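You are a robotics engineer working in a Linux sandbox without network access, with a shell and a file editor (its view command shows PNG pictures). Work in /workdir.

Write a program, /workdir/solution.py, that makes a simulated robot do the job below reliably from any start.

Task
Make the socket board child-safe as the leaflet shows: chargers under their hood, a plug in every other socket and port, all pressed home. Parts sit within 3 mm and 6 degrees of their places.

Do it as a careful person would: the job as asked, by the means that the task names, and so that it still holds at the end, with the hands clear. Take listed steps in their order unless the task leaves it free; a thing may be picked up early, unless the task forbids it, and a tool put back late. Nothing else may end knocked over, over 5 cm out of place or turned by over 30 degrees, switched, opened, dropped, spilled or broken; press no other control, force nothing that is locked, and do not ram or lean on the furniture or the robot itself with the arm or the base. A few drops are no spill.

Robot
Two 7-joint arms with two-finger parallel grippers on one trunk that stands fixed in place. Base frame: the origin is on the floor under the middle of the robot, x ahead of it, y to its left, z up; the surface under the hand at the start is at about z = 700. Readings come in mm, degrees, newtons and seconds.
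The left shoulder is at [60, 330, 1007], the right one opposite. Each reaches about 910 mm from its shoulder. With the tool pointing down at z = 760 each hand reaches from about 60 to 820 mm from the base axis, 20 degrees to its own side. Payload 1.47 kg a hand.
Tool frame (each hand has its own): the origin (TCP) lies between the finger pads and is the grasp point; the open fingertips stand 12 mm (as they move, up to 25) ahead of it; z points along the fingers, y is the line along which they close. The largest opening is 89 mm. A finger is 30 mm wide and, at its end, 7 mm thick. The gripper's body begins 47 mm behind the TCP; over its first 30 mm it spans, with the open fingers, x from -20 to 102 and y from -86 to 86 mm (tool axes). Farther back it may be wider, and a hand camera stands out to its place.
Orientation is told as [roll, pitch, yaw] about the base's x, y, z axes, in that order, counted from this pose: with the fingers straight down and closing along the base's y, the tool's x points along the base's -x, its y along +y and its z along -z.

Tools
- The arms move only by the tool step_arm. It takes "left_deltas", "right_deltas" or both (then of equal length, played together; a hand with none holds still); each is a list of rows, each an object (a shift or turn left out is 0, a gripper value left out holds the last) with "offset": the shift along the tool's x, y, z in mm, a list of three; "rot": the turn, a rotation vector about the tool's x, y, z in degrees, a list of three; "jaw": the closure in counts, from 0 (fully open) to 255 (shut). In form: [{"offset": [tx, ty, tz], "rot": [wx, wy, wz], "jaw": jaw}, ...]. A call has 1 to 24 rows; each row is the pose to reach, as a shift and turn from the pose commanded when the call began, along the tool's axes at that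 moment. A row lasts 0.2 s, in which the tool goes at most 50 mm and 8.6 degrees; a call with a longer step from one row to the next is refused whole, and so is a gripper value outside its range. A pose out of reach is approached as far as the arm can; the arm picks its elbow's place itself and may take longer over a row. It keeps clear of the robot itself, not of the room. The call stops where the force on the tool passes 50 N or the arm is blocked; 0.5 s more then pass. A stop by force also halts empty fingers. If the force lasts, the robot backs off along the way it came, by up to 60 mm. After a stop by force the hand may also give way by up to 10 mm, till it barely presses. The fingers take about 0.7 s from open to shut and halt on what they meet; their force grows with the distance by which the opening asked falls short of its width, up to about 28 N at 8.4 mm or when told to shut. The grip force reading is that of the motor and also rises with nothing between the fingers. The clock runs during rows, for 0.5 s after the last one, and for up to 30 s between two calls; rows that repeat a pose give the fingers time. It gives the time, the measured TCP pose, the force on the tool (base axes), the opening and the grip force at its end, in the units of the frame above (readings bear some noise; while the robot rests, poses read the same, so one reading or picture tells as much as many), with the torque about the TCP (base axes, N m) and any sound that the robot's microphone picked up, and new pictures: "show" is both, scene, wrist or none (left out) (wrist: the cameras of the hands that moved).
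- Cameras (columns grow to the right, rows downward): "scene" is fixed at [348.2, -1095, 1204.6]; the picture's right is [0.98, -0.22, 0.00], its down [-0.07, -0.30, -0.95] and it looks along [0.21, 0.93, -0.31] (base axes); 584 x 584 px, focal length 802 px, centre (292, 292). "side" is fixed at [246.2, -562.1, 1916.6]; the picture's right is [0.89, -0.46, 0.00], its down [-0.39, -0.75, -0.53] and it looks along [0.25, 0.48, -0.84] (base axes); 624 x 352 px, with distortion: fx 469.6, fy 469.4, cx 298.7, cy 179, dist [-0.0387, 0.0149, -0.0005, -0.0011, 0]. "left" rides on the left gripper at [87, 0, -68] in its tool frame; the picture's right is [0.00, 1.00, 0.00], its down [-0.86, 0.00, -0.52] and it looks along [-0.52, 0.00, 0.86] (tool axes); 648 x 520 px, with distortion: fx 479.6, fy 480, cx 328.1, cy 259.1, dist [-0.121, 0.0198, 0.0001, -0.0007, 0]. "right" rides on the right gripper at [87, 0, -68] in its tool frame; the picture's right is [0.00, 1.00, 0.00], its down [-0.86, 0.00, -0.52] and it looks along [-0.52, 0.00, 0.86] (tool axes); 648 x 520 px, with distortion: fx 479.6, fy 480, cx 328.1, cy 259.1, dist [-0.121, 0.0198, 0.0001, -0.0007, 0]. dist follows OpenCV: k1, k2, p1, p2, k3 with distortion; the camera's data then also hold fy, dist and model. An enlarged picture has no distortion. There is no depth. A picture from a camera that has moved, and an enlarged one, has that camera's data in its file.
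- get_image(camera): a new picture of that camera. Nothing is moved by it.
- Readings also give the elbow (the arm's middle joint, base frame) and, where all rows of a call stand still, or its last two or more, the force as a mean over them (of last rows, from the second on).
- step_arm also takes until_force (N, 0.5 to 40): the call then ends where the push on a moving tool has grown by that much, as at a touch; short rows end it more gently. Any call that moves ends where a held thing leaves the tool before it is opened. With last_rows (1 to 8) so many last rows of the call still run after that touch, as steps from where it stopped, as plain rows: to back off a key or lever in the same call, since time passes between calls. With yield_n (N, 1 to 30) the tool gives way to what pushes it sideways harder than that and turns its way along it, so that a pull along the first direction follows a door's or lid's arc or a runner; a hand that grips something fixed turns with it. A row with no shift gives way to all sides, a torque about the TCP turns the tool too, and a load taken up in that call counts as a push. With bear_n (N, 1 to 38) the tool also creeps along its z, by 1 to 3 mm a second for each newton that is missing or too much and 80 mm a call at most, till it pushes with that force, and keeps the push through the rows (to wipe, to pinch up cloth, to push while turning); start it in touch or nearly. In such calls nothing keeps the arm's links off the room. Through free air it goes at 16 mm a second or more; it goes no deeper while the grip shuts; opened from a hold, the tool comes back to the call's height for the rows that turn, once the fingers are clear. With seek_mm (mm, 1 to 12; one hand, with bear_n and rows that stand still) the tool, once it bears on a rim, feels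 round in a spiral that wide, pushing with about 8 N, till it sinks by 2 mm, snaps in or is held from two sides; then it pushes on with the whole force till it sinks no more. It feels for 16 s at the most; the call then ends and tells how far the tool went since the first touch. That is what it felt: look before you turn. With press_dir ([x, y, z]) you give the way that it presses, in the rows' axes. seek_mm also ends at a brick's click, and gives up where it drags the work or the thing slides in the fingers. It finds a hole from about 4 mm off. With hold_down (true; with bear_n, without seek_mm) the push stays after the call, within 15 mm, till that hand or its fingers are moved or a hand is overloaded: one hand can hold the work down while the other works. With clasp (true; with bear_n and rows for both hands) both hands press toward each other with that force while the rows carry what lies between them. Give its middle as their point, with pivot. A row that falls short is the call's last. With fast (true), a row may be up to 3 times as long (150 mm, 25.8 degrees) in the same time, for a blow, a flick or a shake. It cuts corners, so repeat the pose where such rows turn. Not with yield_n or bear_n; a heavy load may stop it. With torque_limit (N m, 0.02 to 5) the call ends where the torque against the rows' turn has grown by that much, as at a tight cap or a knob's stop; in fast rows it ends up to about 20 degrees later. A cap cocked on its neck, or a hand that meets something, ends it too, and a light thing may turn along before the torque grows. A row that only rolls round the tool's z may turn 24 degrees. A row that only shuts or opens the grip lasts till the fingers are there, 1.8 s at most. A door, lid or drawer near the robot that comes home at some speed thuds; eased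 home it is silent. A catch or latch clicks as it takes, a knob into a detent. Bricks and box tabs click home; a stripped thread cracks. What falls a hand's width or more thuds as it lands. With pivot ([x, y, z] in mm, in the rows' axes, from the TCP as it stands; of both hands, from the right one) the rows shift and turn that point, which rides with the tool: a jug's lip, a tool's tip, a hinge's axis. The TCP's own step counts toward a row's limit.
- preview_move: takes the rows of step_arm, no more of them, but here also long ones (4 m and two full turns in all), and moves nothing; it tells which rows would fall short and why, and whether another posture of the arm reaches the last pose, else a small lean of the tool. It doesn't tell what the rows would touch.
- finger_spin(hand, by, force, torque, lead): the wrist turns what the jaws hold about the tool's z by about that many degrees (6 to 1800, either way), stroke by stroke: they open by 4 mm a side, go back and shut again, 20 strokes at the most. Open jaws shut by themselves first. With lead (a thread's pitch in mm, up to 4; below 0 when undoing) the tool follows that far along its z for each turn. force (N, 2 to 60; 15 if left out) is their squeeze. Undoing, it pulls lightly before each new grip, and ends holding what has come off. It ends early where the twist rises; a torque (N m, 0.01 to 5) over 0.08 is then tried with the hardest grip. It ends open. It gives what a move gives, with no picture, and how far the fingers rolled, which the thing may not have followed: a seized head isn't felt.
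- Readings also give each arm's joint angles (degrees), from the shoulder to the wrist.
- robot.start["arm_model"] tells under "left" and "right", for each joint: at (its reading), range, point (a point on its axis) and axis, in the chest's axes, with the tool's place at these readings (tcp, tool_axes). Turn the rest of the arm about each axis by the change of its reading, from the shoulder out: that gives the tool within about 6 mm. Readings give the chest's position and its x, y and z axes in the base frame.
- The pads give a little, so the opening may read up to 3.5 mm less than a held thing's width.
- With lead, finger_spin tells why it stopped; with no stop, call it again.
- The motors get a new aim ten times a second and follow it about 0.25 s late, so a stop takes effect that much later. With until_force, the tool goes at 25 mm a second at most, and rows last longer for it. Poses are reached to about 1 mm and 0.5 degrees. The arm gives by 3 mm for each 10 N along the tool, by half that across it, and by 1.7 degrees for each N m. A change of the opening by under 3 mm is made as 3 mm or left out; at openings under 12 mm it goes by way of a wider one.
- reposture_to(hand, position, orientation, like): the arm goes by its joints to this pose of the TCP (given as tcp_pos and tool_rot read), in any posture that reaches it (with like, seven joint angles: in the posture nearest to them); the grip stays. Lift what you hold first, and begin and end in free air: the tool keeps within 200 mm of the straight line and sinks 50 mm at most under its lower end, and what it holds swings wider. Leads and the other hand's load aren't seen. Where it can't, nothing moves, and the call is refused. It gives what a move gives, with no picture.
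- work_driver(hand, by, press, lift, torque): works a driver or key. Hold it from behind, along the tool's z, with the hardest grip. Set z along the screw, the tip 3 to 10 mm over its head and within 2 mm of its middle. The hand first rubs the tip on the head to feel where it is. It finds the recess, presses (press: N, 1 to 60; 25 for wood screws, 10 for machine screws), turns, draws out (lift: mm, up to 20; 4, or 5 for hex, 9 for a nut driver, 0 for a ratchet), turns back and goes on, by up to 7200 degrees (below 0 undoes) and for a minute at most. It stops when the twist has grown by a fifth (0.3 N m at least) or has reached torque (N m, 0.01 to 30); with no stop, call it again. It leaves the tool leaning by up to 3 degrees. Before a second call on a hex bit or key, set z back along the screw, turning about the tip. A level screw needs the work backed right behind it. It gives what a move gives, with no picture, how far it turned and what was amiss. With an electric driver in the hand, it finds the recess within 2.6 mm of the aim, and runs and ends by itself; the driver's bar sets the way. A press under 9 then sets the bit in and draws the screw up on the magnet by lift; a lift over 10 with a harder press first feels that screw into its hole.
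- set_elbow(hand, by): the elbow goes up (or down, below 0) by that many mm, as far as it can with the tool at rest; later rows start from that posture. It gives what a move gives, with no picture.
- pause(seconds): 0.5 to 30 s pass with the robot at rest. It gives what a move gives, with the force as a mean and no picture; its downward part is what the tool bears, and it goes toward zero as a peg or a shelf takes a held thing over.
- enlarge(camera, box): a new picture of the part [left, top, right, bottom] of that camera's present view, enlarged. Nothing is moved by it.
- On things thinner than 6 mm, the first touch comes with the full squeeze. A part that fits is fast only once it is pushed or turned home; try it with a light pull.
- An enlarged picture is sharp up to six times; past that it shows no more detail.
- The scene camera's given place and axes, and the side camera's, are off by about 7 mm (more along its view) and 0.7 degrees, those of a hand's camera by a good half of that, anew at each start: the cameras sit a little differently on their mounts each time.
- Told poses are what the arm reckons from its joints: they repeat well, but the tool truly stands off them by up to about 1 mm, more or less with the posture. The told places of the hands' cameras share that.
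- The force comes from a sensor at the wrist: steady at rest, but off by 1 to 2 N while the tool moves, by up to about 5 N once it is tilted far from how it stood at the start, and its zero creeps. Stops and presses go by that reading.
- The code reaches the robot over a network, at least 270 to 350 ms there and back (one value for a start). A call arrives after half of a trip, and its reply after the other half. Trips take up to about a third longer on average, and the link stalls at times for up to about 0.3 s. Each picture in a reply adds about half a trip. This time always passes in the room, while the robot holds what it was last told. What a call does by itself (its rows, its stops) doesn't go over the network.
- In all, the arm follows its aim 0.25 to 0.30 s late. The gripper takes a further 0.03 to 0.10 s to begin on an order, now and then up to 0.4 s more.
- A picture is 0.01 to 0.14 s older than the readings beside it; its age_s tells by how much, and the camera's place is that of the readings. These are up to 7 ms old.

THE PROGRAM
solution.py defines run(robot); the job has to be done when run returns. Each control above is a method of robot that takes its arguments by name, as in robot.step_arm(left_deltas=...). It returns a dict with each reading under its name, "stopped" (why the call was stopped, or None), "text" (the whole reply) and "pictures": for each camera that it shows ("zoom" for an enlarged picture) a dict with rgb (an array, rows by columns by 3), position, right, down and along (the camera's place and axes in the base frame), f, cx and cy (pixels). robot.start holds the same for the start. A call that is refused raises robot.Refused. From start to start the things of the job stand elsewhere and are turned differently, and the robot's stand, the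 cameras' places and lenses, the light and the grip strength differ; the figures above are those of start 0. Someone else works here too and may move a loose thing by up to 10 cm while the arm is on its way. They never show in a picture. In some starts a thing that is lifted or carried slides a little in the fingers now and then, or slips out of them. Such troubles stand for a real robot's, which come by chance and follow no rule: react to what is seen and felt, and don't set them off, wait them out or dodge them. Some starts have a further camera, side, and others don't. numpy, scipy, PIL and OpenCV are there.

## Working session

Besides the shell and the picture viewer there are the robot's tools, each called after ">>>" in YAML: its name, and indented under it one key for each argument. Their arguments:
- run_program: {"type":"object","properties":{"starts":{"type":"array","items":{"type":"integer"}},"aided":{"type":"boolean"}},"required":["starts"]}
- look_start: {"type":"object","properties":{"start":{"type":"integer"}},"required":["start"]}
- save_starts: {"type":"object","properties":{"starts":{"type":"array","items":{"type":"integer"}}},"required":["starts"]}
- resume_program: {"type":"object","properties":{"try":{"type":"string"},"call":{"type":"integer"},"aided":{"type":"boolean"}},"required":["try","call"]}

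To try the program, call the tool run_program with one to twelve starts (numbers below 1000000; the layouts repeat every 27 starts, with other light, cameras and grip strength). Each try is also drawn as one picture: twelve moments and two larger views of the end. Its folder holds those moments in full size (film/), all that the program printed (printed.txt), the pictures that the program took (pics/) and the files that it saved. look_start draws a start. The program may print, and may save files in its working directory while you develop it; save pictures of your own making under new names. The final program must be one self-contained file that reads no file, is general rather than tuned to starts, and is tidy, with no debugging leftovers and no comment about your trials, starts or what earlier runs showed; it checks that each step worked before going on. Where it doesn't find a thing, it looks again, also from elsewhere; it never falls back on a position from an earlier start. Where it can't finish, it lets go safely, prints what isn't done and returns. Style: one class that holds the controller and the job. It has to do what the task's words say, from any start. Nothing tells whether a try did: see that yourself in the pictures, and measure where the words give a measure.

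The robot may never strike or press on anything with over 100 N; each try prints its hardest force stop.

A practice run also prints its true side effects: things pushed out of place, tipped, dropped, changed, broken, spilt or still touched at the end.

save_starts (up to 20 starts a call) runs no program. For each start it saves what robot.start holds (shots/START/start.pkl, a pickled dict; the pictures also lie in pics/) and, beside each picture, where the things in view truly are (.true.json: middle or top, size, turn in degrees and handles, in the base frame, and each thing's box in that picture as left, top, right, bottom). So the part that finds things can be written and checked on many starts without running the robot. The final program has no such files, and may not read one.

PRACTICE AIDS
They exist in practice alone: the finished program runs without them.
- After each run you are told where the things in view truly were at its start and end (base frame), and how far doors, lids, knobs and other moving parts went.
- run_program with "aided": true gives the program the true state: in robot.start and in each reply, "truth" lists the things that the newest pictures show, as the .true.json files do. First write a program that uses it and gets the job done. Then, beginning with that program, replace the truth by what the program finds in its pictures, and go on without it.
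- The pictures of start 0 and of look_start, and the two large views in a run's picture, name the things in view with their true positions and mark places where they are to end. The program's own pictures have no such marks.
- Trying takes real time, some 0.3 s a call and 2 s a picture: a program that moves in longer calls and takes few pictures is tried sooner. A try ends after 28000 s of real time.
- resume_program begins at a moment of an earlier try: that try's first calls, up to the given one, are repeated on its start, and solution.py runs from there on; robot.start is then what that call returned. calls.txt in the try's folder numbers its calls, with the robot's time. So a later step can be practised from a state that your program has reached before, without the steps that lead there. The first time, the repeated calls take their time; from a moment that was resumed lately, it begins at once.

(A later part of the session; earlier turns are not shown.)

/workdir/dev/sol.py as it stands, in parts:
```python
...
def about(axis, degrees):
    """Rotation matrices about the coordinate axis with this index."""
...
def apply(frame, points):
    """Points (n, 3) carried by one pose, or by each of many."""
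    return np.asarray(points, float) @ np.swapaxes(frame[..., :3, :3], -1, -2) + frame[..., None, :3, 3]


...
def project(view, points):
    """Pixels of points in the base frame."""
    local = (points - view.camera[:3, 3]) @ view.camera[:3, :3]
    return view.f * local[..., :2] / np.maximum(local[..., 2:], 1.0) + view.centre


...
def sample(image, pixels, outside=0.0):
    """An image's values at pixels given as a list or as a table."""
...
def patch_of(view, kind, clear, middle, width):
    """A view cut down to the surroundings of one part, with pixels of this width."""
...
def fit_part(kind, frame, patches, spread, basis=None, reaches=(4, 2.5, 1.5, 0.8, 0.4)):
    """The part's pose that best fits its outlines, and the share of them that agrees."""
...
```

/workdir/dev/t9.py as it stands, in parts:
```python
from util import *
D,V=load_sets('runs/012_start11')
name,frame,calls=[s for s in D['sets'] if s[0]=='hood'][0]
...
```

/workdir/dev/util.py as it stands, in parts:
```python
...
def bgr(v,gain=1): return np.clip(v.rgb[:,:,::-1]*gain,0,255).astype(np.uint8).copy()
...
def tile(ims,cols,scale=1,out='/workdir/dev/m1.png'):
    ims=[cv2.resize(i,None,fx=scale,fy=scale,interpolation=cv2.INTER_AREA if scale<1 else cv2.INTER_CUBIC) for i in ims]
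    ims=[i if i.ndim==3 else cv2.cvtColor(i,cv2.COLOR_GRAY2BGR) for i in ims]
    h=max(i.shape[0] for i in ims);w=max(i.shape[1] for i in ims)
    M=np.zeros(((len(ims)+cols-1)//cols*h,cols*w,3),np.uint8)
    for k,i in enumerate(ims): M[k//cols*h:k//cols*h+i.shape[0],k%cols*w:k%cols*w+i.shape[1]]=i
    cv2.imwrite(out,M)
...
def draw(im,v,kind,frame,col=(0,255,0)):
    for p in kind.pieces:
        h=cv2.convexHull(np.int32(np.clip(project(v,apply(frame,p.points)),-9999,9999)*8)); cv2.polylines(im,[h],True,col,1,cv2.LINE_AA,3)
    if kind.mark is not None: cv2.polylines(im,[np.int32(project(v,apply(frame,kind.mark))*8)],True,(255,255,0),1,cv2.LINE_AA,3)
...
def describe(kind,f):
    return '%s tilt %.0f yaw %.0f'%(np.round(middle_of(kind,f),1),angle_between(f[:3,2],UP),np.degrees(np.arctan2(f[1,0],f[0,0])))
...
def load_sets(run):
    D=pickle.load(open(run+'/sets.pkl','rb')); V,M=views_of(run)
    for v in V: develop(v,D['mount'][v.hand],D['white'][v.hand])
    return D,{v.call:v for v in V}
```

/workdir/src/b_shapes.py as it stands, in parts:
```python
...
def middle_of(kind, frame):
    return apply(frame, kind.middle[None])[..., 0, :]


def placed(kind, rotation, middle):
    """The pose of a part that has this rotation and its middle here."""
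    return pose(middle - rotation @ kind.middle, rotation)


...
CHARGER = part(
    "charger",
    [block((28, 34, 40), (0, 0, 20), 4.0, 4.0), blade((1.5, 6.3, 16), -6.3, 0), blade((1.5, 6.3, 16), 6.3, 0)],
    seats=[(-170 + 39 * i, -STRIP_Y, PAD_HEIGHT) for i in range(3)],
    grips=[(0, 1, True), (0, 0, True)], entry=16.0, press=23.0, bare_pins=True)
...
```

```bash
cd /workdir && sed -n 1,200p runs/008_start0/solution.py | tail -n 75; cut -c1-220 runs/008_start0/printed.txt | head -120
```

```text
    M=np.eye(4);M[:3,:3]=R;M[:3,3]=p;return M
def say(b,h,tag=''):
    r=b.last; print(tag,r['time_s'],r[h+'_tcp_pos'],r[h+'_tool_rot'],'F',r[h+'_wrist_force'],'T',r[h+'_ft_torque'],r[h+'_finger_gap'],r['stopped'],[ (k,v) for k,v in r.items() if not k.startswith(('left_','right_','chest','pict','text','truth','time','stopped'))])
import numpy as np
SH={'left':np.array([60,330,1007.]),'right':np.array([60,-330,1007.])}
SG={'left':np.array([-1,1,-1,1,-1,1,-1.]),'right':np.ones(7)}
LO=np.array([-175,-116,-175,-3,-175,-95,-175.]);HI=np.array([175,118,175,181,175,178,175.])
U=np.array([52.5,0,293]);F=np.array([-77.5,0,342.5]);H=np.array([-76,0,246.8]);T0=np.diag([-1.,-1,1])
def rz(a):
    c,s=np.cos(a),np.sin(a);o=np.zeros_like(c)
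    return np.stack([c,-s,o,s,c,o,o,o,o+1],-1).reshape(np.shape(a)+(3,3))
def ry(a):
    c,s=np.cos(a),np.sin(a);o=np.zeros_like(c)
    return np.stack([c,o,s,o,o+1,o,-s,o,c],-1).reshape(np.shape(a)+(3,3))
def fk(h,q):
    q=np.radians(np.array(q)*SG[h])
    R=rz(q[0])@ry(q[1])@rz(q[2]);E=SH[h]+R@U
    R=R@ry(q[3]);W=E+R@F
    R=R@rz(q[4])@ry(q[5]);P=W+R@H
    return P,R@rz(q[6])@T0,E,W
def ik(h,p,R,margin=4):
    q7=np.radians(np.arange(-170,171,2.))
    R6=R@T0@rz(-q7);W=p-R6@H-SH[h];d=np.linalg.norm(W,axis=1)
    c=(d*d-U@U-F@F)/(2*np.linalg.norm(U)*np.linalg.norm(F))
    q4=np.arctan2(U[0],U[2])-np.arctan2(F[0],F[2])+np.arccos(np.clip(c,-1,1))
    v=ry(-q4)@U+F; w=np.einsum('nji,nj->ni',R6,W)
    k=v[:,2]/np.hypot(w[:,0],w[:,2]); out=[]
    for s in (1,-1):
        q6=-np.arctan2(w[:,0],w[:,2])+s*np.arccos(np.clip(k,-1,1))
        x=np.einsum('nij,nj->ni',ry(q6),w)
        q5=np.arctan2(v[:,1],v[:,0])-np.arctan2(x[:,1],x[:,0])
        R3=R6@ry(-q6)@rz(-q5)@ry(-q4)
        E=R3@U
        for t in (1,-1):
            q2=t*np.arccos(np.clip(R3[:,2,2],-1,1));q1=np.arctan2(t*R3[:,1,2],t*R3[:,0,2]);q3=np.arctan2(t*R3[:,2,1],-t*R3[:,2,0])
            q=np.degrees(np.c_[q1,q2,q3,q4,q5,q6,q7])*SG[h];q=(q+180)%360-180
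            ok=(abs(c)<1)&(abs(k)<1)&(q>LO+margin).all(1)&(q<HI-margin).all(1)
            out.append(np.c_[q,E+SH[h],d][ok])
    return np.vstack(out)
def natural(h,p,R):
    s=ik(h,p,R)
    if not len(s): return None
    c=(s[:,4]/40)**2+(s[:,2]/90)**2+(s[:,0]/120)**2+np.maximum(s[:,10]-630,0)/4+np.maximum(abs(s[:,6])-150,0)/20
    return s[np.argmin(c),:7]
def run(robot):
    b=B(robot)
    sc=robot.start['pictures']['scene']
    BR=Rot.from_euler('xyz',[.11,-.4,-21.94],degrees=True).as_matrix();BP=np.array([614.26,67.64,756.74])+BR@[.4,0,0]
    rep(b,'right',[400,-450,1050.],rpy2R([0,0,-90]))
    def job(h,name,P,yaw,w,tipz,base,sock,syaw):
        R=rpy2R([0,0,yaw]); z=tipz+tip(w)
        rep(b,h,[P[0],P[1],880],R); jaw(b,h,w+16)
        b.move(h,[P[0],P[1],z]); jaw(b,h,0); say(b,h,'grasp')
        b.move(h,[P[0],P[1],880])
        p=shot(b,h,name+'_hand'); zoomat(b,h,p,[P[0],P[1],880-35],name+'_handz',120)
        Q=np.array([480,-60 if h=='right' else 60,900.])
        for k,y in enumerate((77.3,167.3) if h=='left' else (-102.7,-192.7)):
            rep(b,h,Q,rpy2R([0,0,y])); zoomat(b,'scene',sc,Q-[0,0,38],name+'_side%d'%k,48)
        S=BP+BR@sock; R=BR@rpy2R([0,0,syaw]); up=BR[:,2]; G=S+up*(z-base)
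        rep(b,h,G+up*80,R); b.move(h,G+up*22); 
        e=G+up*22-b.pose(h)[0]; b.move(h,G+up*22+e); G=G+e; print('err',G-e+up*22-b.pose(h)[0])
        p=shot(b,h,name+'_hover');zoomat(b,h,p,S+up*12,name+'_hoverz',120)
        for d in np.arange(18,-12,-2.):
            b.move(h,G+up*d); say(b,h,'%.0f  %.1f'%(d,(b.pose(h)[0]-G+e)@up))
            if b.last[h+'_wrist_force'][2]>32: break
        p=shot(b,h,name+'_in')
        b.move(h,G+up*1);say(b,h,'relax')
        jaw(b,h,w+10); b.move(h,G+up*100)
        rep(b,h,[400,400 if h=='left' else -400,1000],rpy2R([0,0,90 if h=='left' else -90]))
    job('left','three',[647,308],90,10,739.5,735,[8,44,0],180)
    job('left','three2',[533,308],90,10,739.5,735,[-160,44,0],180)
    job('left','charger',[600,405],90,34,758,735,[-131,-44,8],180)
    job('right','two',[605,-245],-90,12,739.5,735,[2,-44,0],-180)
    job('right','port',[587,-320],-90,18,739,735,[88,-44,0],-180)
    print(robot.get_image(camera='scene')['truth'])
jaw 26 25.5 0.1
jaw 0 12.0 27.6
grasp 9.9 [646.9, 308.1, 764.2] [-0.2, -0.1, 90.2] F [-0.5, -0.4, -0.1] T [0.06, -0.08, -0.01] 12.0 None [("left joints allow a turn about the tool's z of", [120.0, -300.0])]
err [ 0.0183147  -0.24212676 -0.62971969]
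18  18.2 26.9 [638.0, 105.4, 804.9] [0.1, 0.3, 158.0] F [-0.6, -0.2, -0.1] T [0.02, -0.11, -0.01] 12.0 None [("left joints allow a turn about the tool's z of", [200.0, -200.0])]
16  16.2 28.0 [638.3, 105.5, 802.9] [0.1, 0.3, 158.0] F [-0.6, 0.0, -0.4] T [0.0, -0.1, 0.0] 12.0 None [("left joints allow a turn about the tool's z of", [200.0, -200.0])]
14  14.1 29.0 [638.2, 105.4, 800.8] [0.1, 0.3, 158.0] F [-0.7, 0.3, -0.5] T [-0.04, -0.11, -0.01] 12.0 None [("left joints allow a turn about the tool's z of", [200.0, -200.0])]
12  12.0 30.1 [637.9, 105.3, 798.7] [0.1, 0.3, 158.0] F [-1.4, -0.1, -0.1] T [0.01, -0.03, 0.0] 12.0 None [("left joints allow a turn about the tool's z of", [200.0, -200.0])]
10  11.6 31.1 [637.9, 105.3, 798.3] [0.1, 0.3, 158.0] F [-1.7, -0.1, 1.1] T [0.01, -0.07, 0.01] 12.0 None [("left joints allow a turn about the tool's z of", [200.0, -200.0])]
8  10.4 32.2 [638.0, 105.5, 797.1] [0.1, 0.3, 158.0] F [-2.0, 0.3, 3.3] T [0.03, 0.0, 0.01] 12.0 None [("left joints allow a turn about the tool's z of", [200.0, -200.0])]
6  9.5 33.2 [637.9, 105.4, 796.2] [0.1, 0.3, 158.0] F [-3.0, 0.8, 5.5] T [0.05, 0.06, -0.01] 12.0 None [("left joints allow a turn about the tool's z of", [200.0, -200.0])]
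4  6.4 34.4 [637.7, 105.4, 793.1] [0.1, 0.3, 158.0] F [-2.5, 0.6, 3.4] T [0.01, 0.01, 0.0] 12.0 None [("left joints allow a turn about the tool's z of", [200.0, -200.0])]
2  5.2 35.4 [637.9, 105.3, 791.9] [0.1, 0.3, 158.0] F [-3.2, 1.0, 4.8] T [0.01, 0.01, 0.0] 12.0 None [("left joints allow a turn about the tool's z of", [200.0, -200.0])]
0  4.8 36.5 [638.0, 105.3, 791.5] [0.1, 0.3, 158.0] F [-3.9, 1.4, 6.4] T [0.02, 0.08, 0.0] 12.0 None [("left joints allow a turn about the tool's z of", [200.0, -200.0])]
-2  4.0 37.6 [638.1, 105.3, 790.7] [0.1, 0.3, 158.0] F [-5.0, 2.0, 8.9] T [0.02, 0.15, 0.0] 12.0 None [("left joints allow a turn about the tool's z of", [200.0, -200.0])]
-4  3.5 38.6 [638.2, 105.3, 790.2] [0.1, 0.2, 158.0] F [-6.6, 2.6, 11.1] T [0.02, 0.17, -0.01] 12.0 None [("left joints allow a turn about the tool's z of", [200.0, -200.0])]
-6  3.0 39.7 [638.1, 105.4, 789.7] [0.1, 0.2, 158.0] F [-7.7, 2.8, 13.8] T [0.1, 0.28, -0.01] 12.0 None [("left joints allow a turn about the tool's z of", [200.0, -200.0])]
-8  2.6 40.7 [638.2, 105.3, 789.3] [0.1, 0.2, 158.0] F [-8.8, 3.4, 15.7] T [0.1, 0.31, -0.01] 12.0 None [("left joints allow a turn about the tool's z of", [200.0, -200.0])]
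-10  -1.4 41.8 [638.3, 105.3, 785.3] [0.1, 0.2, 158.0] F [-7.6, 2.7, 13.5] T [0.09, 0.19, -0.02] 12.0 None [("left joints allow a turn about the tool's z of", [200.0, -200.0]), ('heard', 'snap')]
relax 44.1 [638.1, 105.2, 785.4] [0.0, 0.4, 158.0] F [2.1, -1.4, -4.2] T [0.02, -0.18, 0.0] 12.0 None [("left joints allow a turn about the tool's z of", [200.0, -200.0])]
jaw 20 20.1 0.0
jaw 26 26.1 0.1
jaw 0 12.0 27.9
grasp 56.3 [532.7, 308.1, 764.5] [0.2, 0.2, 90.1] F [-0.4, -0.4, -0.1] T [0.06, -0.07, -0.01] 12.0 None [("left joints allow a turn about the tool's z of", [130.0, -300.0])]
err [0.28940585 0.12709807 1.09742858]
18  17.8 73.0 [481.9, 168.5, 803.3] [0.0, 0.5, 158.0] F [-1.5, -1.3, 0.4] T [-0.09, -0.02, -0.01] 12.0 None [("left joints allow a turn about the tool's z of", [220.0, -180.0])]
16  16.0 74.0 [481.5, 168.2, 801.5] [-0.1, 0.5, 158.1] F [-1.2, -0.9, 1.0] T [-0.02, -0.05, -0.01] 12.0 None [("left joints allow a turn about the tool's z of", [220.0, -180.0])]
14  15.2 75.1 [481.8, 168.1, 800.7] [-0.1, 0.5, 158.1] F [-1.8, -0.4, 3.1] T [0.06, -0.01, -0.01] 12.0 None [("left joints allow a turn about the tool's z of", [220.0, -180.0])]
12  13.8 76.1 [481.8, 168.2, 799.3] [-0.1, 0.5, 158.1] F [-2.9, -0.1, 5.4] T [0.12, 0.03, -0.01] 12.0 None [("left joints allow a turn about the tool's z of", [220.0, -180.0])]
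10  11.0 77.2 [481.7, 168.3, 796.5] [-0.1, 0.5, 158.1] F [-1.9, -0.1, 2.9] T [0.05, 0.0, -0.01] 12.0 None [("left joints allow a turn about the tool's z of", [220.0, -180.0])]
8  9.7 78.2 [481.6, 168.2, 795.2] [-0.1, 0.5, 158.1] F [-2.5, 0.1, 4.1] T [0.05, -0.01, -0.02] 12.0 None [("left joints allow a turn about the tool's z of", [220.0, -180.0])]
6  8.9 79.3 [481.8, 168.2, 794.4] [-0.1, 0.5, 158.1] F [-3.5, 0.6, 7.1] T [0.08, 0.11, -0.03] 12.0 None [("left joints allow a turn about the tool's z of", [220.0, -180.0])]
4  8.0 80.3 [481.8, 168.0, 793.5] [-0.1, 0.4, 158.1] F [-4.7, 1.0, 9.6] T [0.11, 0.14, -0.03] 12.0 None [("left joints allow a turn about the tool's z of", [220.0, -180.0])]
2  7.4 81.4 [482.0, 168.2, 792.9] [-0.1, 0.4, 158.1] F [-6.1, 1.8, 12.6] T [0.1, 0.2, -0.03] 12.0 None [("left joints allow a turn about the tool's z of", [220.0, -220.0])]
0  4.6 82.4 [481.7, 167.9, 790.1] [-0.1, 0.4, 158.1] F [-4.7, 1.5, 10.8] T [0.08, 0.21, -0.03] 12.0 None [("left joints allow a turn about the tool's z of", [220.0, -220.0])]
-2  3.3 83.5 [482.1, 168.1, 788.8] [-0.1, 0.4, 158.1] F [-4.9, 1.7, 11.8] T [0.07, 0.23, -0.03] 12.0 None [("left joints allow a turn about the tool's z of", [220.0, -220.0]), ('heard', 'snap')]
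-4  3.2 84.5 [482.2, 168.0, 788.7] [-0.2, 0.2, 158.1] F [-7.3, 2.8, 17.4] T [0.1, 0.35, -0.04] 12.0 None [("left joints allow a turn about the tool's z of", [220.0, -220.0])]
-6  3.1 85.6 [482.3, 168.0, 788.6] [-0.2, 0.2, 158.1] F [-8.5, 3.2, 19.8] T [0.13, 0.38, -0.03] 12.0 None [("left joints allow a turn about the tool's z of", [220.0, -220.0])]
-8  3.1 86.7 [482.4, 167.9, 788.6] [-0.2, 0.2, 158.1] F [-10.4, 4.0, 24.1] T [0.15, 0.41, -0.04] 12.0 None [("left joints allow a turn about the tool's z of", [220.0, -220.0])]
-10  3.0 87.7 [482.5, 167.9, 788.5] [-0.1, 0.4, 158.1] F [-12.9, 3.5, 28.5] T [0.12, 0.38, -0.03] 12.0 None [("left joints allow a turn about the tool's z of", [220.0, -220.0])]
relax 90.0 [482.5, 168.0, 788.5] [-0.2, 0.6, 158.1] F [-1.6, 0.5, 6.0] T [0.04, 0.06, -0.05] 12.0 None [("left joints allow a turn about the tool's z of", [220.0, -220.0])]
jaw 20 20.1 0.0
jaw 50 50.1 0.0
jaw 0 33.9 28.0
grasp 102.2 [599.3, 404.8, 782.6] [0.0, 0.1, 90.2] F [-0.3, 0.3, 0.1] T [-0.05, -0.04, 0.0] 33.9 None [("left joints allow a turn about the tool's z of", [110.0, -310.0])]
err [ 0.42301695  0.48646572 -0.01904977]
18  17.6 117.3 [475.6, 74.8, 829.1] [0.0, 0.5, 158.0] F [-0.3, 0.1, -0.8] T [-0.01, -0.05, 0.0] 33.9 None [("left joints allow a turn about the tool's z of", [220.0, -170.0])]
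16  15.5 118.3 [475.5, 74.9, 827.0] [0.0, 0.5, 158.0] F [-0.5, -0.1, -0.7] T [0.03, -0.08, 0.0] 33.9 None [("left joints allow a turn about the tool's z of", [220.0, -170.0])]
14  14.2 119.4 [476.0, 74.8, 825.7] [0.0, 0.5, 158.0] F [-0.4, 0.0, -0.4] T [0.0, -0.07, 0.0] 33.9 None [("left joints allow a turn about the tool's z of", [220.0, -170.0])]
12  11.9 120.4 [476.4, 75.2, 823.4] [-0.1, 0.5, 158.0] F [0.1, 0.3, -0.5] T [0.06, -0.03, 0.0] 33.9 None [("left joints allow a turn about the tool's z of", [220.0, -170.0])]
10  10.5 121.5 [476.4, 75.3, 822.0] [-0.1, 0.5, 158.0] F [-0.3, 0.4, 1.4] T [0.06, 0.01, 0.0] 33.9 None [("left joints allow a turn about the tool's z of", [220.0, -170.0])]
8  9.6 122.5 [476.5, 75.2, 821.1] [-0.1, 0.4, 158.0] F [-1.3, 0.3, 3.4] T [0.09, -0.02, 0.0] 33.9 None [("left joints allow a turn about the tool's z of", [220.0, -170.0])]
6  9.1 123.6 [476.4, 75.0, 820.6] [-0.1, 0.4, 158.0] F [-1.6, 1.1, 5.3] T [0.1, 0.07, -0.01] 33.9 None [("left joints allow a turn about the tool's z of", [220.0, -170.0])]
4  5.4 124.6 [476.4, 75.1, 816.9] [-0.1, 0.4, 158.0] F [-1.0, 1.0, 4.0] T [0.03, 0.04, 0.0] 33.9 None [("left joints allow a turn about the tool's z of", [220.0, -170.0])]
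2  4.9 125.7 [476.5, 75.1, 816.4] [-0.1, 0.4, 158.0] F [-2.1, 1.5, 6.1] T [0.05, 0.02, -0.01] 33.9 None [("left joints allow a turn about the tool's z of", [220.0, -170.0])]
0  4.3 126.7 [476.5, 75.0, 815.8] [-0.1, 0.3, 158.0] F [-3.7, 2.4, 9.6] T [0.1, 0.08, 0.0] 33.9 None [("left joints allow a turn about the tool's z of", [220.0, -170.0])]
-2  3.8 127.8 [476.6, 75.0, 815.3] [-0.2, 0.3, 158.0] F [-4.8, 3.1, 12.0] T [0.11, 0.1, -0.01] 33.9 None [("left joints allow a turn about the tool's z of", [220.0, -170.0])]
-4  3.1 128.8 [476.6, 74.7, 814.6] [-0.2, 0.3, 158.0] F [-4.4, 3.4, 14.0] T [0.15, 0.14, -0.03] 33.9 None [("left joints allow a turn about the tool's z of", [220.0, -170.0])]
-6  -0.4 129.9 [476.6, 74.8, 811.1] [-0.2, 0.3, 158.0] F [-4.8, 2.9, 11.9] T [0.19, 0.16, -0.01] 33.9 None [("left joints allow a turn about the tool's z of", [220.0, -170.0]), ('heard', 'snap')]
-8  -0.9 130.9 [476.8, 74.9, 810.6] [-0.1, 0.3, 158.0] F [-6.1, 3.8, 14.9] T [0.18, 0.2, 0.0] 33.9 None [("left joints allow a turn about the tool's z of", [220.0, -170.0])]
-10  -0.9 132.0 [476.7, 74.9, 810.6] [-0.1, 0.4, 158.1] F [-6.1, 4.3, 18.1] T [0.17, 0.2, 0.01] 33.9 None [("left joints allow a turn about the tool's z of", [220.0, -170.0])]
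relax 134.3 [476.5, 75.2, 810.8] [0.0, 0.7, 158.1] F [2.7, -1.5, -3.7] T [-0.03, -0.21, 0.01] 33.9 None [("left joints allow a turn about the tool's z of", [220.0, -170.0])]
jaw 44 44.1 0.0
jaw 28 27.6 0.0
jaw 0 12.0 27.7
grasp 147.0 [604.9, -244.8, 765.0] [0.0, -0.1, -89.8] F [0.0, 0.4, -0.1] T [-0.05, 0.0, 0.0] 12.0 None [("right joints allow a turn about the tool's z of", [290.0, -130.0])]
err [0.47383919 0.2727305  1.01407672]
18  18.3 162.8 [598.9, 26.1, 804.8] [0.0, 0.6, 158.0] F [-0.8, -0.2, 1.3] T [-0.07, 0.08, 0.01] 12.0 None [("right joints allow a turn about the tool's z of", [140.0, -250.0])]
16  18.3 163.9 [599.1, 26.2, 804.8] [0.0, 0.4, 158.1] F [-3.4, -1.4, 5.4] T [-0.12, 0.24, 0.01] 12.0 None [("right joints allow a turn about the tool's z of", [140.0, -250.0])]
14  13.8 165.1 [598.9, 26.8, 800.3] [-0.1, 0.5, 158.1] F [-0.6, 1.2, 0.9] T [-0.01, 0.01, -0.01] 12.0 None [("right joints allow a turn about the tool's z of", [140.0, -250.0])]
12  13.8 166.1 [599.1, 26.6, 800.3] [-0.2, 0.3, 158.1] F [-2.8, 1.3, 4.1] T [0.0, 0.09, 0.0] 12.0 None [("right joints allow a turn about the tool's z of", [140.0, -250.0])]
10  12.9 167.2 [599.0, 26.7, 799.4] [-0.2, 0.3, 158.1] F [-3.6, 0.6, 6.2] T [-0.03, 0.16, 0.0] 12.0 None [("right joints allow a turn about the tool's z of", [140.0, -250.0])]
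8  9.1 168.2 [599.1, 26.5, 795.6] [-0.2, 0.2, 158.1] F [-2.7, 1.4, 3.5] T [-0.01, 0.09, 0.0] 12.0 None [("right joints allow a turn about the tool's z of", [140.0, -250.0])]
6  8.6 169.3 [599.2, 26.6, 795.1] [-0.2, 0.3, 158.1] F [-3.3, 0.8, 6.0] T [-0.03, 0.2, 0.0] 12.0 None [("right joints allow a turn about the tool's z of", [140.0, -250.0])]
4  8.2 170.3 [598.9, 26.8, 794.7] [-0.2, 0.3, 158.1] F [-4.3, 0.2, 7.9] T [-0.05, 0.23, 0.0] 12.0 None [("right joints allow a turn about the tool's z of", [140.0, -260.0])]
2  7.8 171.4 [599.0, 26.8, 794.3] [-0.2, 0.2, 158.1] F [-5.8, -1.1, 10.7] T [-0.07, 0.29, 0.02] 12.0 None [("right joints allow a turn about the tool's z of", [140.0, -260.0])]
0  7.5 172.5 [599.3, 26.8, 794.0] [-0.2, 0.2, 158.1] F [-7.1, -1.8, 13.0] T [-0.12, 0.33, 0.03] 12.0 None [("right joints allow a turn about the tool's z of", [140.0, -260.0])]
-2  7.0 173.5 [599.3, 26.8, 793.5] [-0.1, 0.2, 158.1] F [-8.4, -2.7, 15.2] T [-0.14, 0.39, 0.02] 12.0 None [("right joints allow a turn about the tool's z of", [140.0, -260.0])]
-4  6.6 174.6 [599.5, 26.7, 793.1] [-0.1, 0.2, 158.1] F [-9.5, -3.3, 17.5] T [-0.17, 0.41, 0.03] 12.0 None [("right joints allow a turn about the tool's z of", [140.0, -260.0])]
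-6  2.4 175.6 [600.0, 27.3, 788.9] [-0.2, 0.3, 158.1] F [-7.3, -2.2, 13.5] T [-0.11, 0.36, 0.01] 12.0 None [("right joints allow a turn about the tool's z of", [140.0, -260.0]), ('heard', 'snap')]
-8  2.4 176.7 [600.0, 27.3, 788.9] [-0.2, 0.3, 158.1] F [-8.4, -3.3, 16.7] T [-0.16, 0.37, 0.02] 12.0 None [("right joints allow a turn about the tool's z of", [140.0, -260.0])]
-10  2.4 177.7 [600.1, 27.4, 788.9] [-0.2, 0.3, 158.1] F [-9.9, -4.4, 19.9] T [-0.19, 0.4, 0.01] 12.0 None [("right joints allow a turn about the tool's z of", [140.0, -260.0])]
relax 180.0 [600.1, 27.3, 789.0] [-0.4, 0.4, 158.1] F [-1.6, 1.3, 3.2] T [0.03, 0.07, 0.01] 12.0 None [("right joints allow a turn about the tool's z of", [140.0, -260.0])]
jaw 22 21.9 0.0
jaw 34 33.9 0.0
jaw 0 18.0 27.7
grasp 194.2 [586.8, -320.3, 764.4] [0.0, -0.1, -90.0] F [0.1, 0.3, 0.1] T [-0.05, 0.0, -0.01] 18.0 None [("right joints allow a turn about the tool's z of", [300.0, -120.0])]
err [0.6466036  0.14049676 0.16905156]
18  17.9 211.1 [678.9, -5.8, 804.6] [-0.1, 0.4, 158.1] F [-0.1, 0.2, 0.1] T [-0.03, -0.02, 0.0] 18.0 None [("right joints allow a turn about the tool's z of", [140.0, -240.0])]
16  15.8 212.2 [678.7, -5.7, 802.5] [-0.1, 0.4, 158.1] F [0.1, 0.3, 0.1] T [-0.05, 0.0, 0.0] 18.0 None [("right joints allow a turn about the tool's z of", [140.0, -240.0])]
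14  14.0 213.2 [678.7, -5.9, 800.7] [-0.1, 0.4, 158.1] F [0.1, 0.1, 0.0] T [-0.03, 0.02, -0.01] 18.0 None [("right joints allow a turn about the tool's z of", [140.0, -240.0])]
12  12.0 214.3 [678.6, -6.0, 798.7] [-0.1, 0.4, 158.1] F [0.2, 0.4, 0.0] T [-0.05, 0.02, -0.01] 18.0 None [("right joints allow a turn about the tool's z of", [140.0, -240.0])]
10  9.7 215.3 [678.7, -5.8, 796.4] [-0.1, 0.4, 158.1] F [0.2, 0.4, 0.1] T [-0.06, 0.02, 0.0] 18.0 None [("right joints allow a turn about the tool's z of", [140.0, -240.0])]
8  8.0 216.4 [679.1, -5.8, 794.7] [-0.1, 0.4, 158.1] F [0.2, 0.3, 0.3] T [-0.06, -0.01, 0.0] 18.0 None [("right joints allow a turn about the tool's z of", [140.0, -240.0])]
6  7.1 217.4 [679.1, -5.6, 793.8] [-0.2, 0.4, 158.1] F [0.0, 0.3, 1.7] T [-0.04, 0.02, 0.0] 18.0 None [("right joints allow a turn about the tool's z of", [140.0, -240.0])]
4  6.0 218.5 [679.4, -5.1, 792.7] [-0.2, 0.5, 158.1] F [-0.1, 0.5, 3.4] T [-0.02, 0.03, 0.0] 18.0 None [("right joints allow a turn about the tool's z of", [140.0, -240.0])]
2  5.5 219.6 [679.4, -5.1, 792.2] [-0.3, 0.5, 158.1] F [-1.2, 0.5, 5.5] T [-0.03, 0.04, 0.0] 18.0 None [("right joints allow a turn about the tool's z of", [140.0, -240.0])]
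0  4.5 220.6 [679.4, -5.3, 791.2] [-0.3, 0.5, 158.1] F [-1.4, 0.6, 6.2] T [-0.05, 0.04, 0.0] 18.0 None [("right joints allow a turn about the tool's z of", [140.0, -240.0])]
-2  3.6 221.7 [679.4, -5.1, 790.3] [-0.3, 0.5, 158.1] F [-2.3, 0.2, 7.8] T [-0.08, 0.07, 0.0] 18.0 None [("right joints allow a turn about the tool's z of", [140.0, -240.0])]
-4  3.2 222.8 [679.4, -5.0, 789.9] [-0.3, 0.5, 158.1] F [-3.8, -0.8, 10.1] T [-0.09, 0.11, 0.0] 18.0 None [("right joints allow a turn about the tool's z of", [140.0, -240.0])]
-6  -1.0 223.8 [679.7, -4.9, 785.7] [-0.3, 0.5, 158.1] F [-2.1, 0.0, 7.1] T [-0.05, 0.06, 0.0] 18.0 None [("right joints allow a turn about the tool's z of", [140.0, -240.0]), ('heard', 'snap')]
-8  -1.0 224.8 [679.7, -4.9, 785.7] [-0.3, 0.5, 158.1] F [-3.5, -0.8, 10.0] T [-0.08, 0.14, -0.01] 18.0 None [("right joints allow a turn about the tool's z of", [140.0, -240.0])]
-10  -1.0 225.9 [679.7, -4.9, 785.7] [-0.3, 0.5, 158.1] F [-5.3, -1.8, 12.8] T [-0.09, 0.16, -0.01] 18.0 None [("right joints allow a turn about the tool's z of", [140.0, -240.0])]
relax 228.2 [679.4, -5.2, 785.9] [-0.2, 0.4, 158.1] F [2.3, 2.2, -1.5] T [0.05, -0.08, 0.0] 18.0 None [("right joints allow a turn about the tool's z of", [140.0, -240.0])]
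jaw 28 27.9 0.1
[{'name': 'socket board', 'centre': [620.0, 78.0, 739.0], 'size': [430.0, 200.0, 50.0], 'yaw': -22.0, 'tilt': 0, 'foot_top_z': [712.0, 766.0]}, {'name': 'wall charger', 'centre': [536.0, 405.0, 747.0], 'size': [28.0, 34.
```

```bash
cd /workdir && sed -n 1,62p runs/008_start0/solution.py | cut -c1-200; sed -n 18,30p runs/008_start0/calls.txt | cut -c1-260
```

```text
import numpy as np, cv2, pickle, time
from scipy.spatial.transform import Rotation as Rot
R0=np.diag([-1.,1,-1])
def rpy2R(r): return Rot.from_euler('xyz',r,degrees=True).as_matrix()@R0
def R2rpy(R): return Rot.from_matrix(R@R0).as_euler('xyz',degrees=True)
class B:
    def __init__(s,robot):
        s.r=robot; s.last=robot.start; s.cmd={}
        for h in ('left','right'):
            s.cmd[h]=s.pose(h)
    def pose(s,h):
        return np.array(s.last[h+'_tcp_pos'],float), rpy2R(s.last[h+'_tool_rot'])
    def move(s,h,p,R=None,jaw=None,step=45,rstep=8,**kw):
        p=np.array(p,float)
        p0,Rr=s.cmd[h]
        if R is None: R=Rr
        rv=Rot.from_matrix(Rr.T@R).as_rotvec(degrees=True)
        n=int(max(1,np.ceil(np.linalg.norm(p-p0)/step),np.ceil(np.linalg.norm(rv)/rstep)))
        k=0
        while k<n:
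            m=min(24,n-k)
            pa=p0+(p-p0)*k/n; Ra=Rr@Rot.from_rotvec(rv*k/n,degrees=True).as_matrix()
            rows=[]
            for i in range(1,m+1):
                row={'offset':(Ra.T@((p-p0)*i/n)).tolist(),'rot':(rv*i/n).tolist()}
                if jaw is not None: row['jaw']=int(jaw)
                rows.append(row)
            k+=m
            s.last=s.r.step_arm(**{h+'_deltas':rows},**kw)
            if s.last['stopped']:
                print('STOP',s.last['stopped']); s.cmd[h]=s.pose(h); return s.last
        s.cmd[h]=(p,R)
        return s.last
    def save(s,name,pic):
        cv2.imwrite(name+'.png',pic['rgb'][:,:,::-1])
        pickle.dump(pic,open(name+'.pkl','wb'))
def proj(pic,P):
    P=np.atleast_2d(P)-pic['position']
    x=P@pic['right']/(P@pic['along']);y=P@pic['down']/(P@pic['along'])
    if 'dist' in pic:
        k1,k2=pic['dist'][:2]; r2=x*x+y*y; d=1+k1*r2+k2*r2*r2; x=x*d;y=y*d
    return np.c_[pic['f']*x+pic['cx'],pic.get('fy',pic['f'])*y+pic['cy']]
def zoomat(b,h,pic,P,name,half=54):
    u,v=proj(pic,P)[0]
    H,W=pic['rgb'].shape[:2]
    hv=half*H/W
    u=np.clip(u,half,W-half);v=np.clip(v,hv,H-hv)
    z=b.r.enlarge(camera=h,box=[int(u-half),int(v-hv),int(u+half),int(v+hv)])
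    p=z['pictures']['zoom']; p['reading']={k:v for k,v in b.last.items() if k not in('pictures','truth')}
    b.save(name,p)
CAM_P=np.array([87,0,-68.]); _a=np.radians(31.2)
CAM_R=np.array([[0,1,0],[-np.cos(_a),0,-np.sin(_a)],[-np.sin(_a),0,np.cos(_a)]]).T
def Rz(d): return Rot.from_euler('z',d,degrees=True).as_matrix()
def viewpose(P,dist,yaw,pitch):
    R=Rz(yaw)@rpy2R([0,pitch,0])
    C=np.array(P)-R@CAM_R[:,2]*dist
    return C-R@CAM_P,R
def shot(b,h,name):
    b.last=b.r.step_arm(**{h+'_deltas':[{}]},show='wrist')
    p=b.last['pictures'][h]; p['reading']={k:v for k,v in b.last.items() if k not in('pictures','truth')}
    b.save(name,p); return p
def rep(b,h,P,R):
18 26.9 s step_arm
19 28.0 s step_arm
20 29.0 s step_arm
21 30.1 s step_arm
22 31.1 s step_arm
23 32.2 s step_arm
24 33.2 s step_arm
25 34.4 s step_arm
26 35.4 s step_arm
27 36.5 s step_arm
28 37.6 s step_arm
29 38.6 s step_arm
30 39.7 s step_arm
```

```bash
cd /workdir && cat > dev/t8.py <<'E'
from util import *
D,V=load_sets('runs/012_start11')
ims=[]
for name,frame,calls in D['sets']:
    if name!='charger': continue
    vs=[V[c] for c in calls]
    f=placed(CHARGER,about(2,-90),middle_of(CHARGER,frame)+[0,0,4])
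    ps=[patch_of(v,CHARGER,v.clear,middle_of(CHARGER,f),0.25) for v in vs]
    f,a=fit_part(CHARGER,f,ps,[8,8,8,6,6,15]); print(describe(CHARGER,f),f[2,3],a)
    for v,p in zip(vs,ps):
        g=np.stack(np.meshgrid(np.arange(-20,20,0.1),np.arange(-20,20,0.1)),-1); P=np.dstack([g,np.full(g.shape[:2],40.)])
        im=sample(bgr(v,2),project(v,apply(f,P)))
        gr=im.mean(2); px=gr[185:215].mean(0); py=gr[:,160:240].mean(1)
        print((np.argmax(px[100:180])+100)/10-20,(np.argmax(px[220:300])+220)/10-20,(np.argmax(py[150:195])+150)/10-20,(np.argmax(py[205:250])+205)/10-20)
        ims.append(im)
        lk=cv2.cvtColor(np.uint8(127+127*p.like),cv2.COLOR_GRAY2BGR); draw(lk,p,CHARGER,f); ims.append(lk)
tile(ims,4,1)
E
python dev/t8.py
```

```text
[663.4 405.  755.9] tilt 1 yaw -90 736.1451314345366 0.5316742081447964
-6.1 6.300000000000001 -2.8000000000000007 2.3999999999999986
-5.4 6.600000000000001 -2.5 2.6999999999999993
-5.6 6.5 -2.3000000000000007 2.8999999999999986
[599.4 405.  755.6] tilt 0 yaw -90 735.7775609876828 0.5844594594594594
-5.6 6.5 -2.3000000000000007 2.8999999999999986
-5.6 6.5 -2.6999999999999993 2.6000000000000014
```

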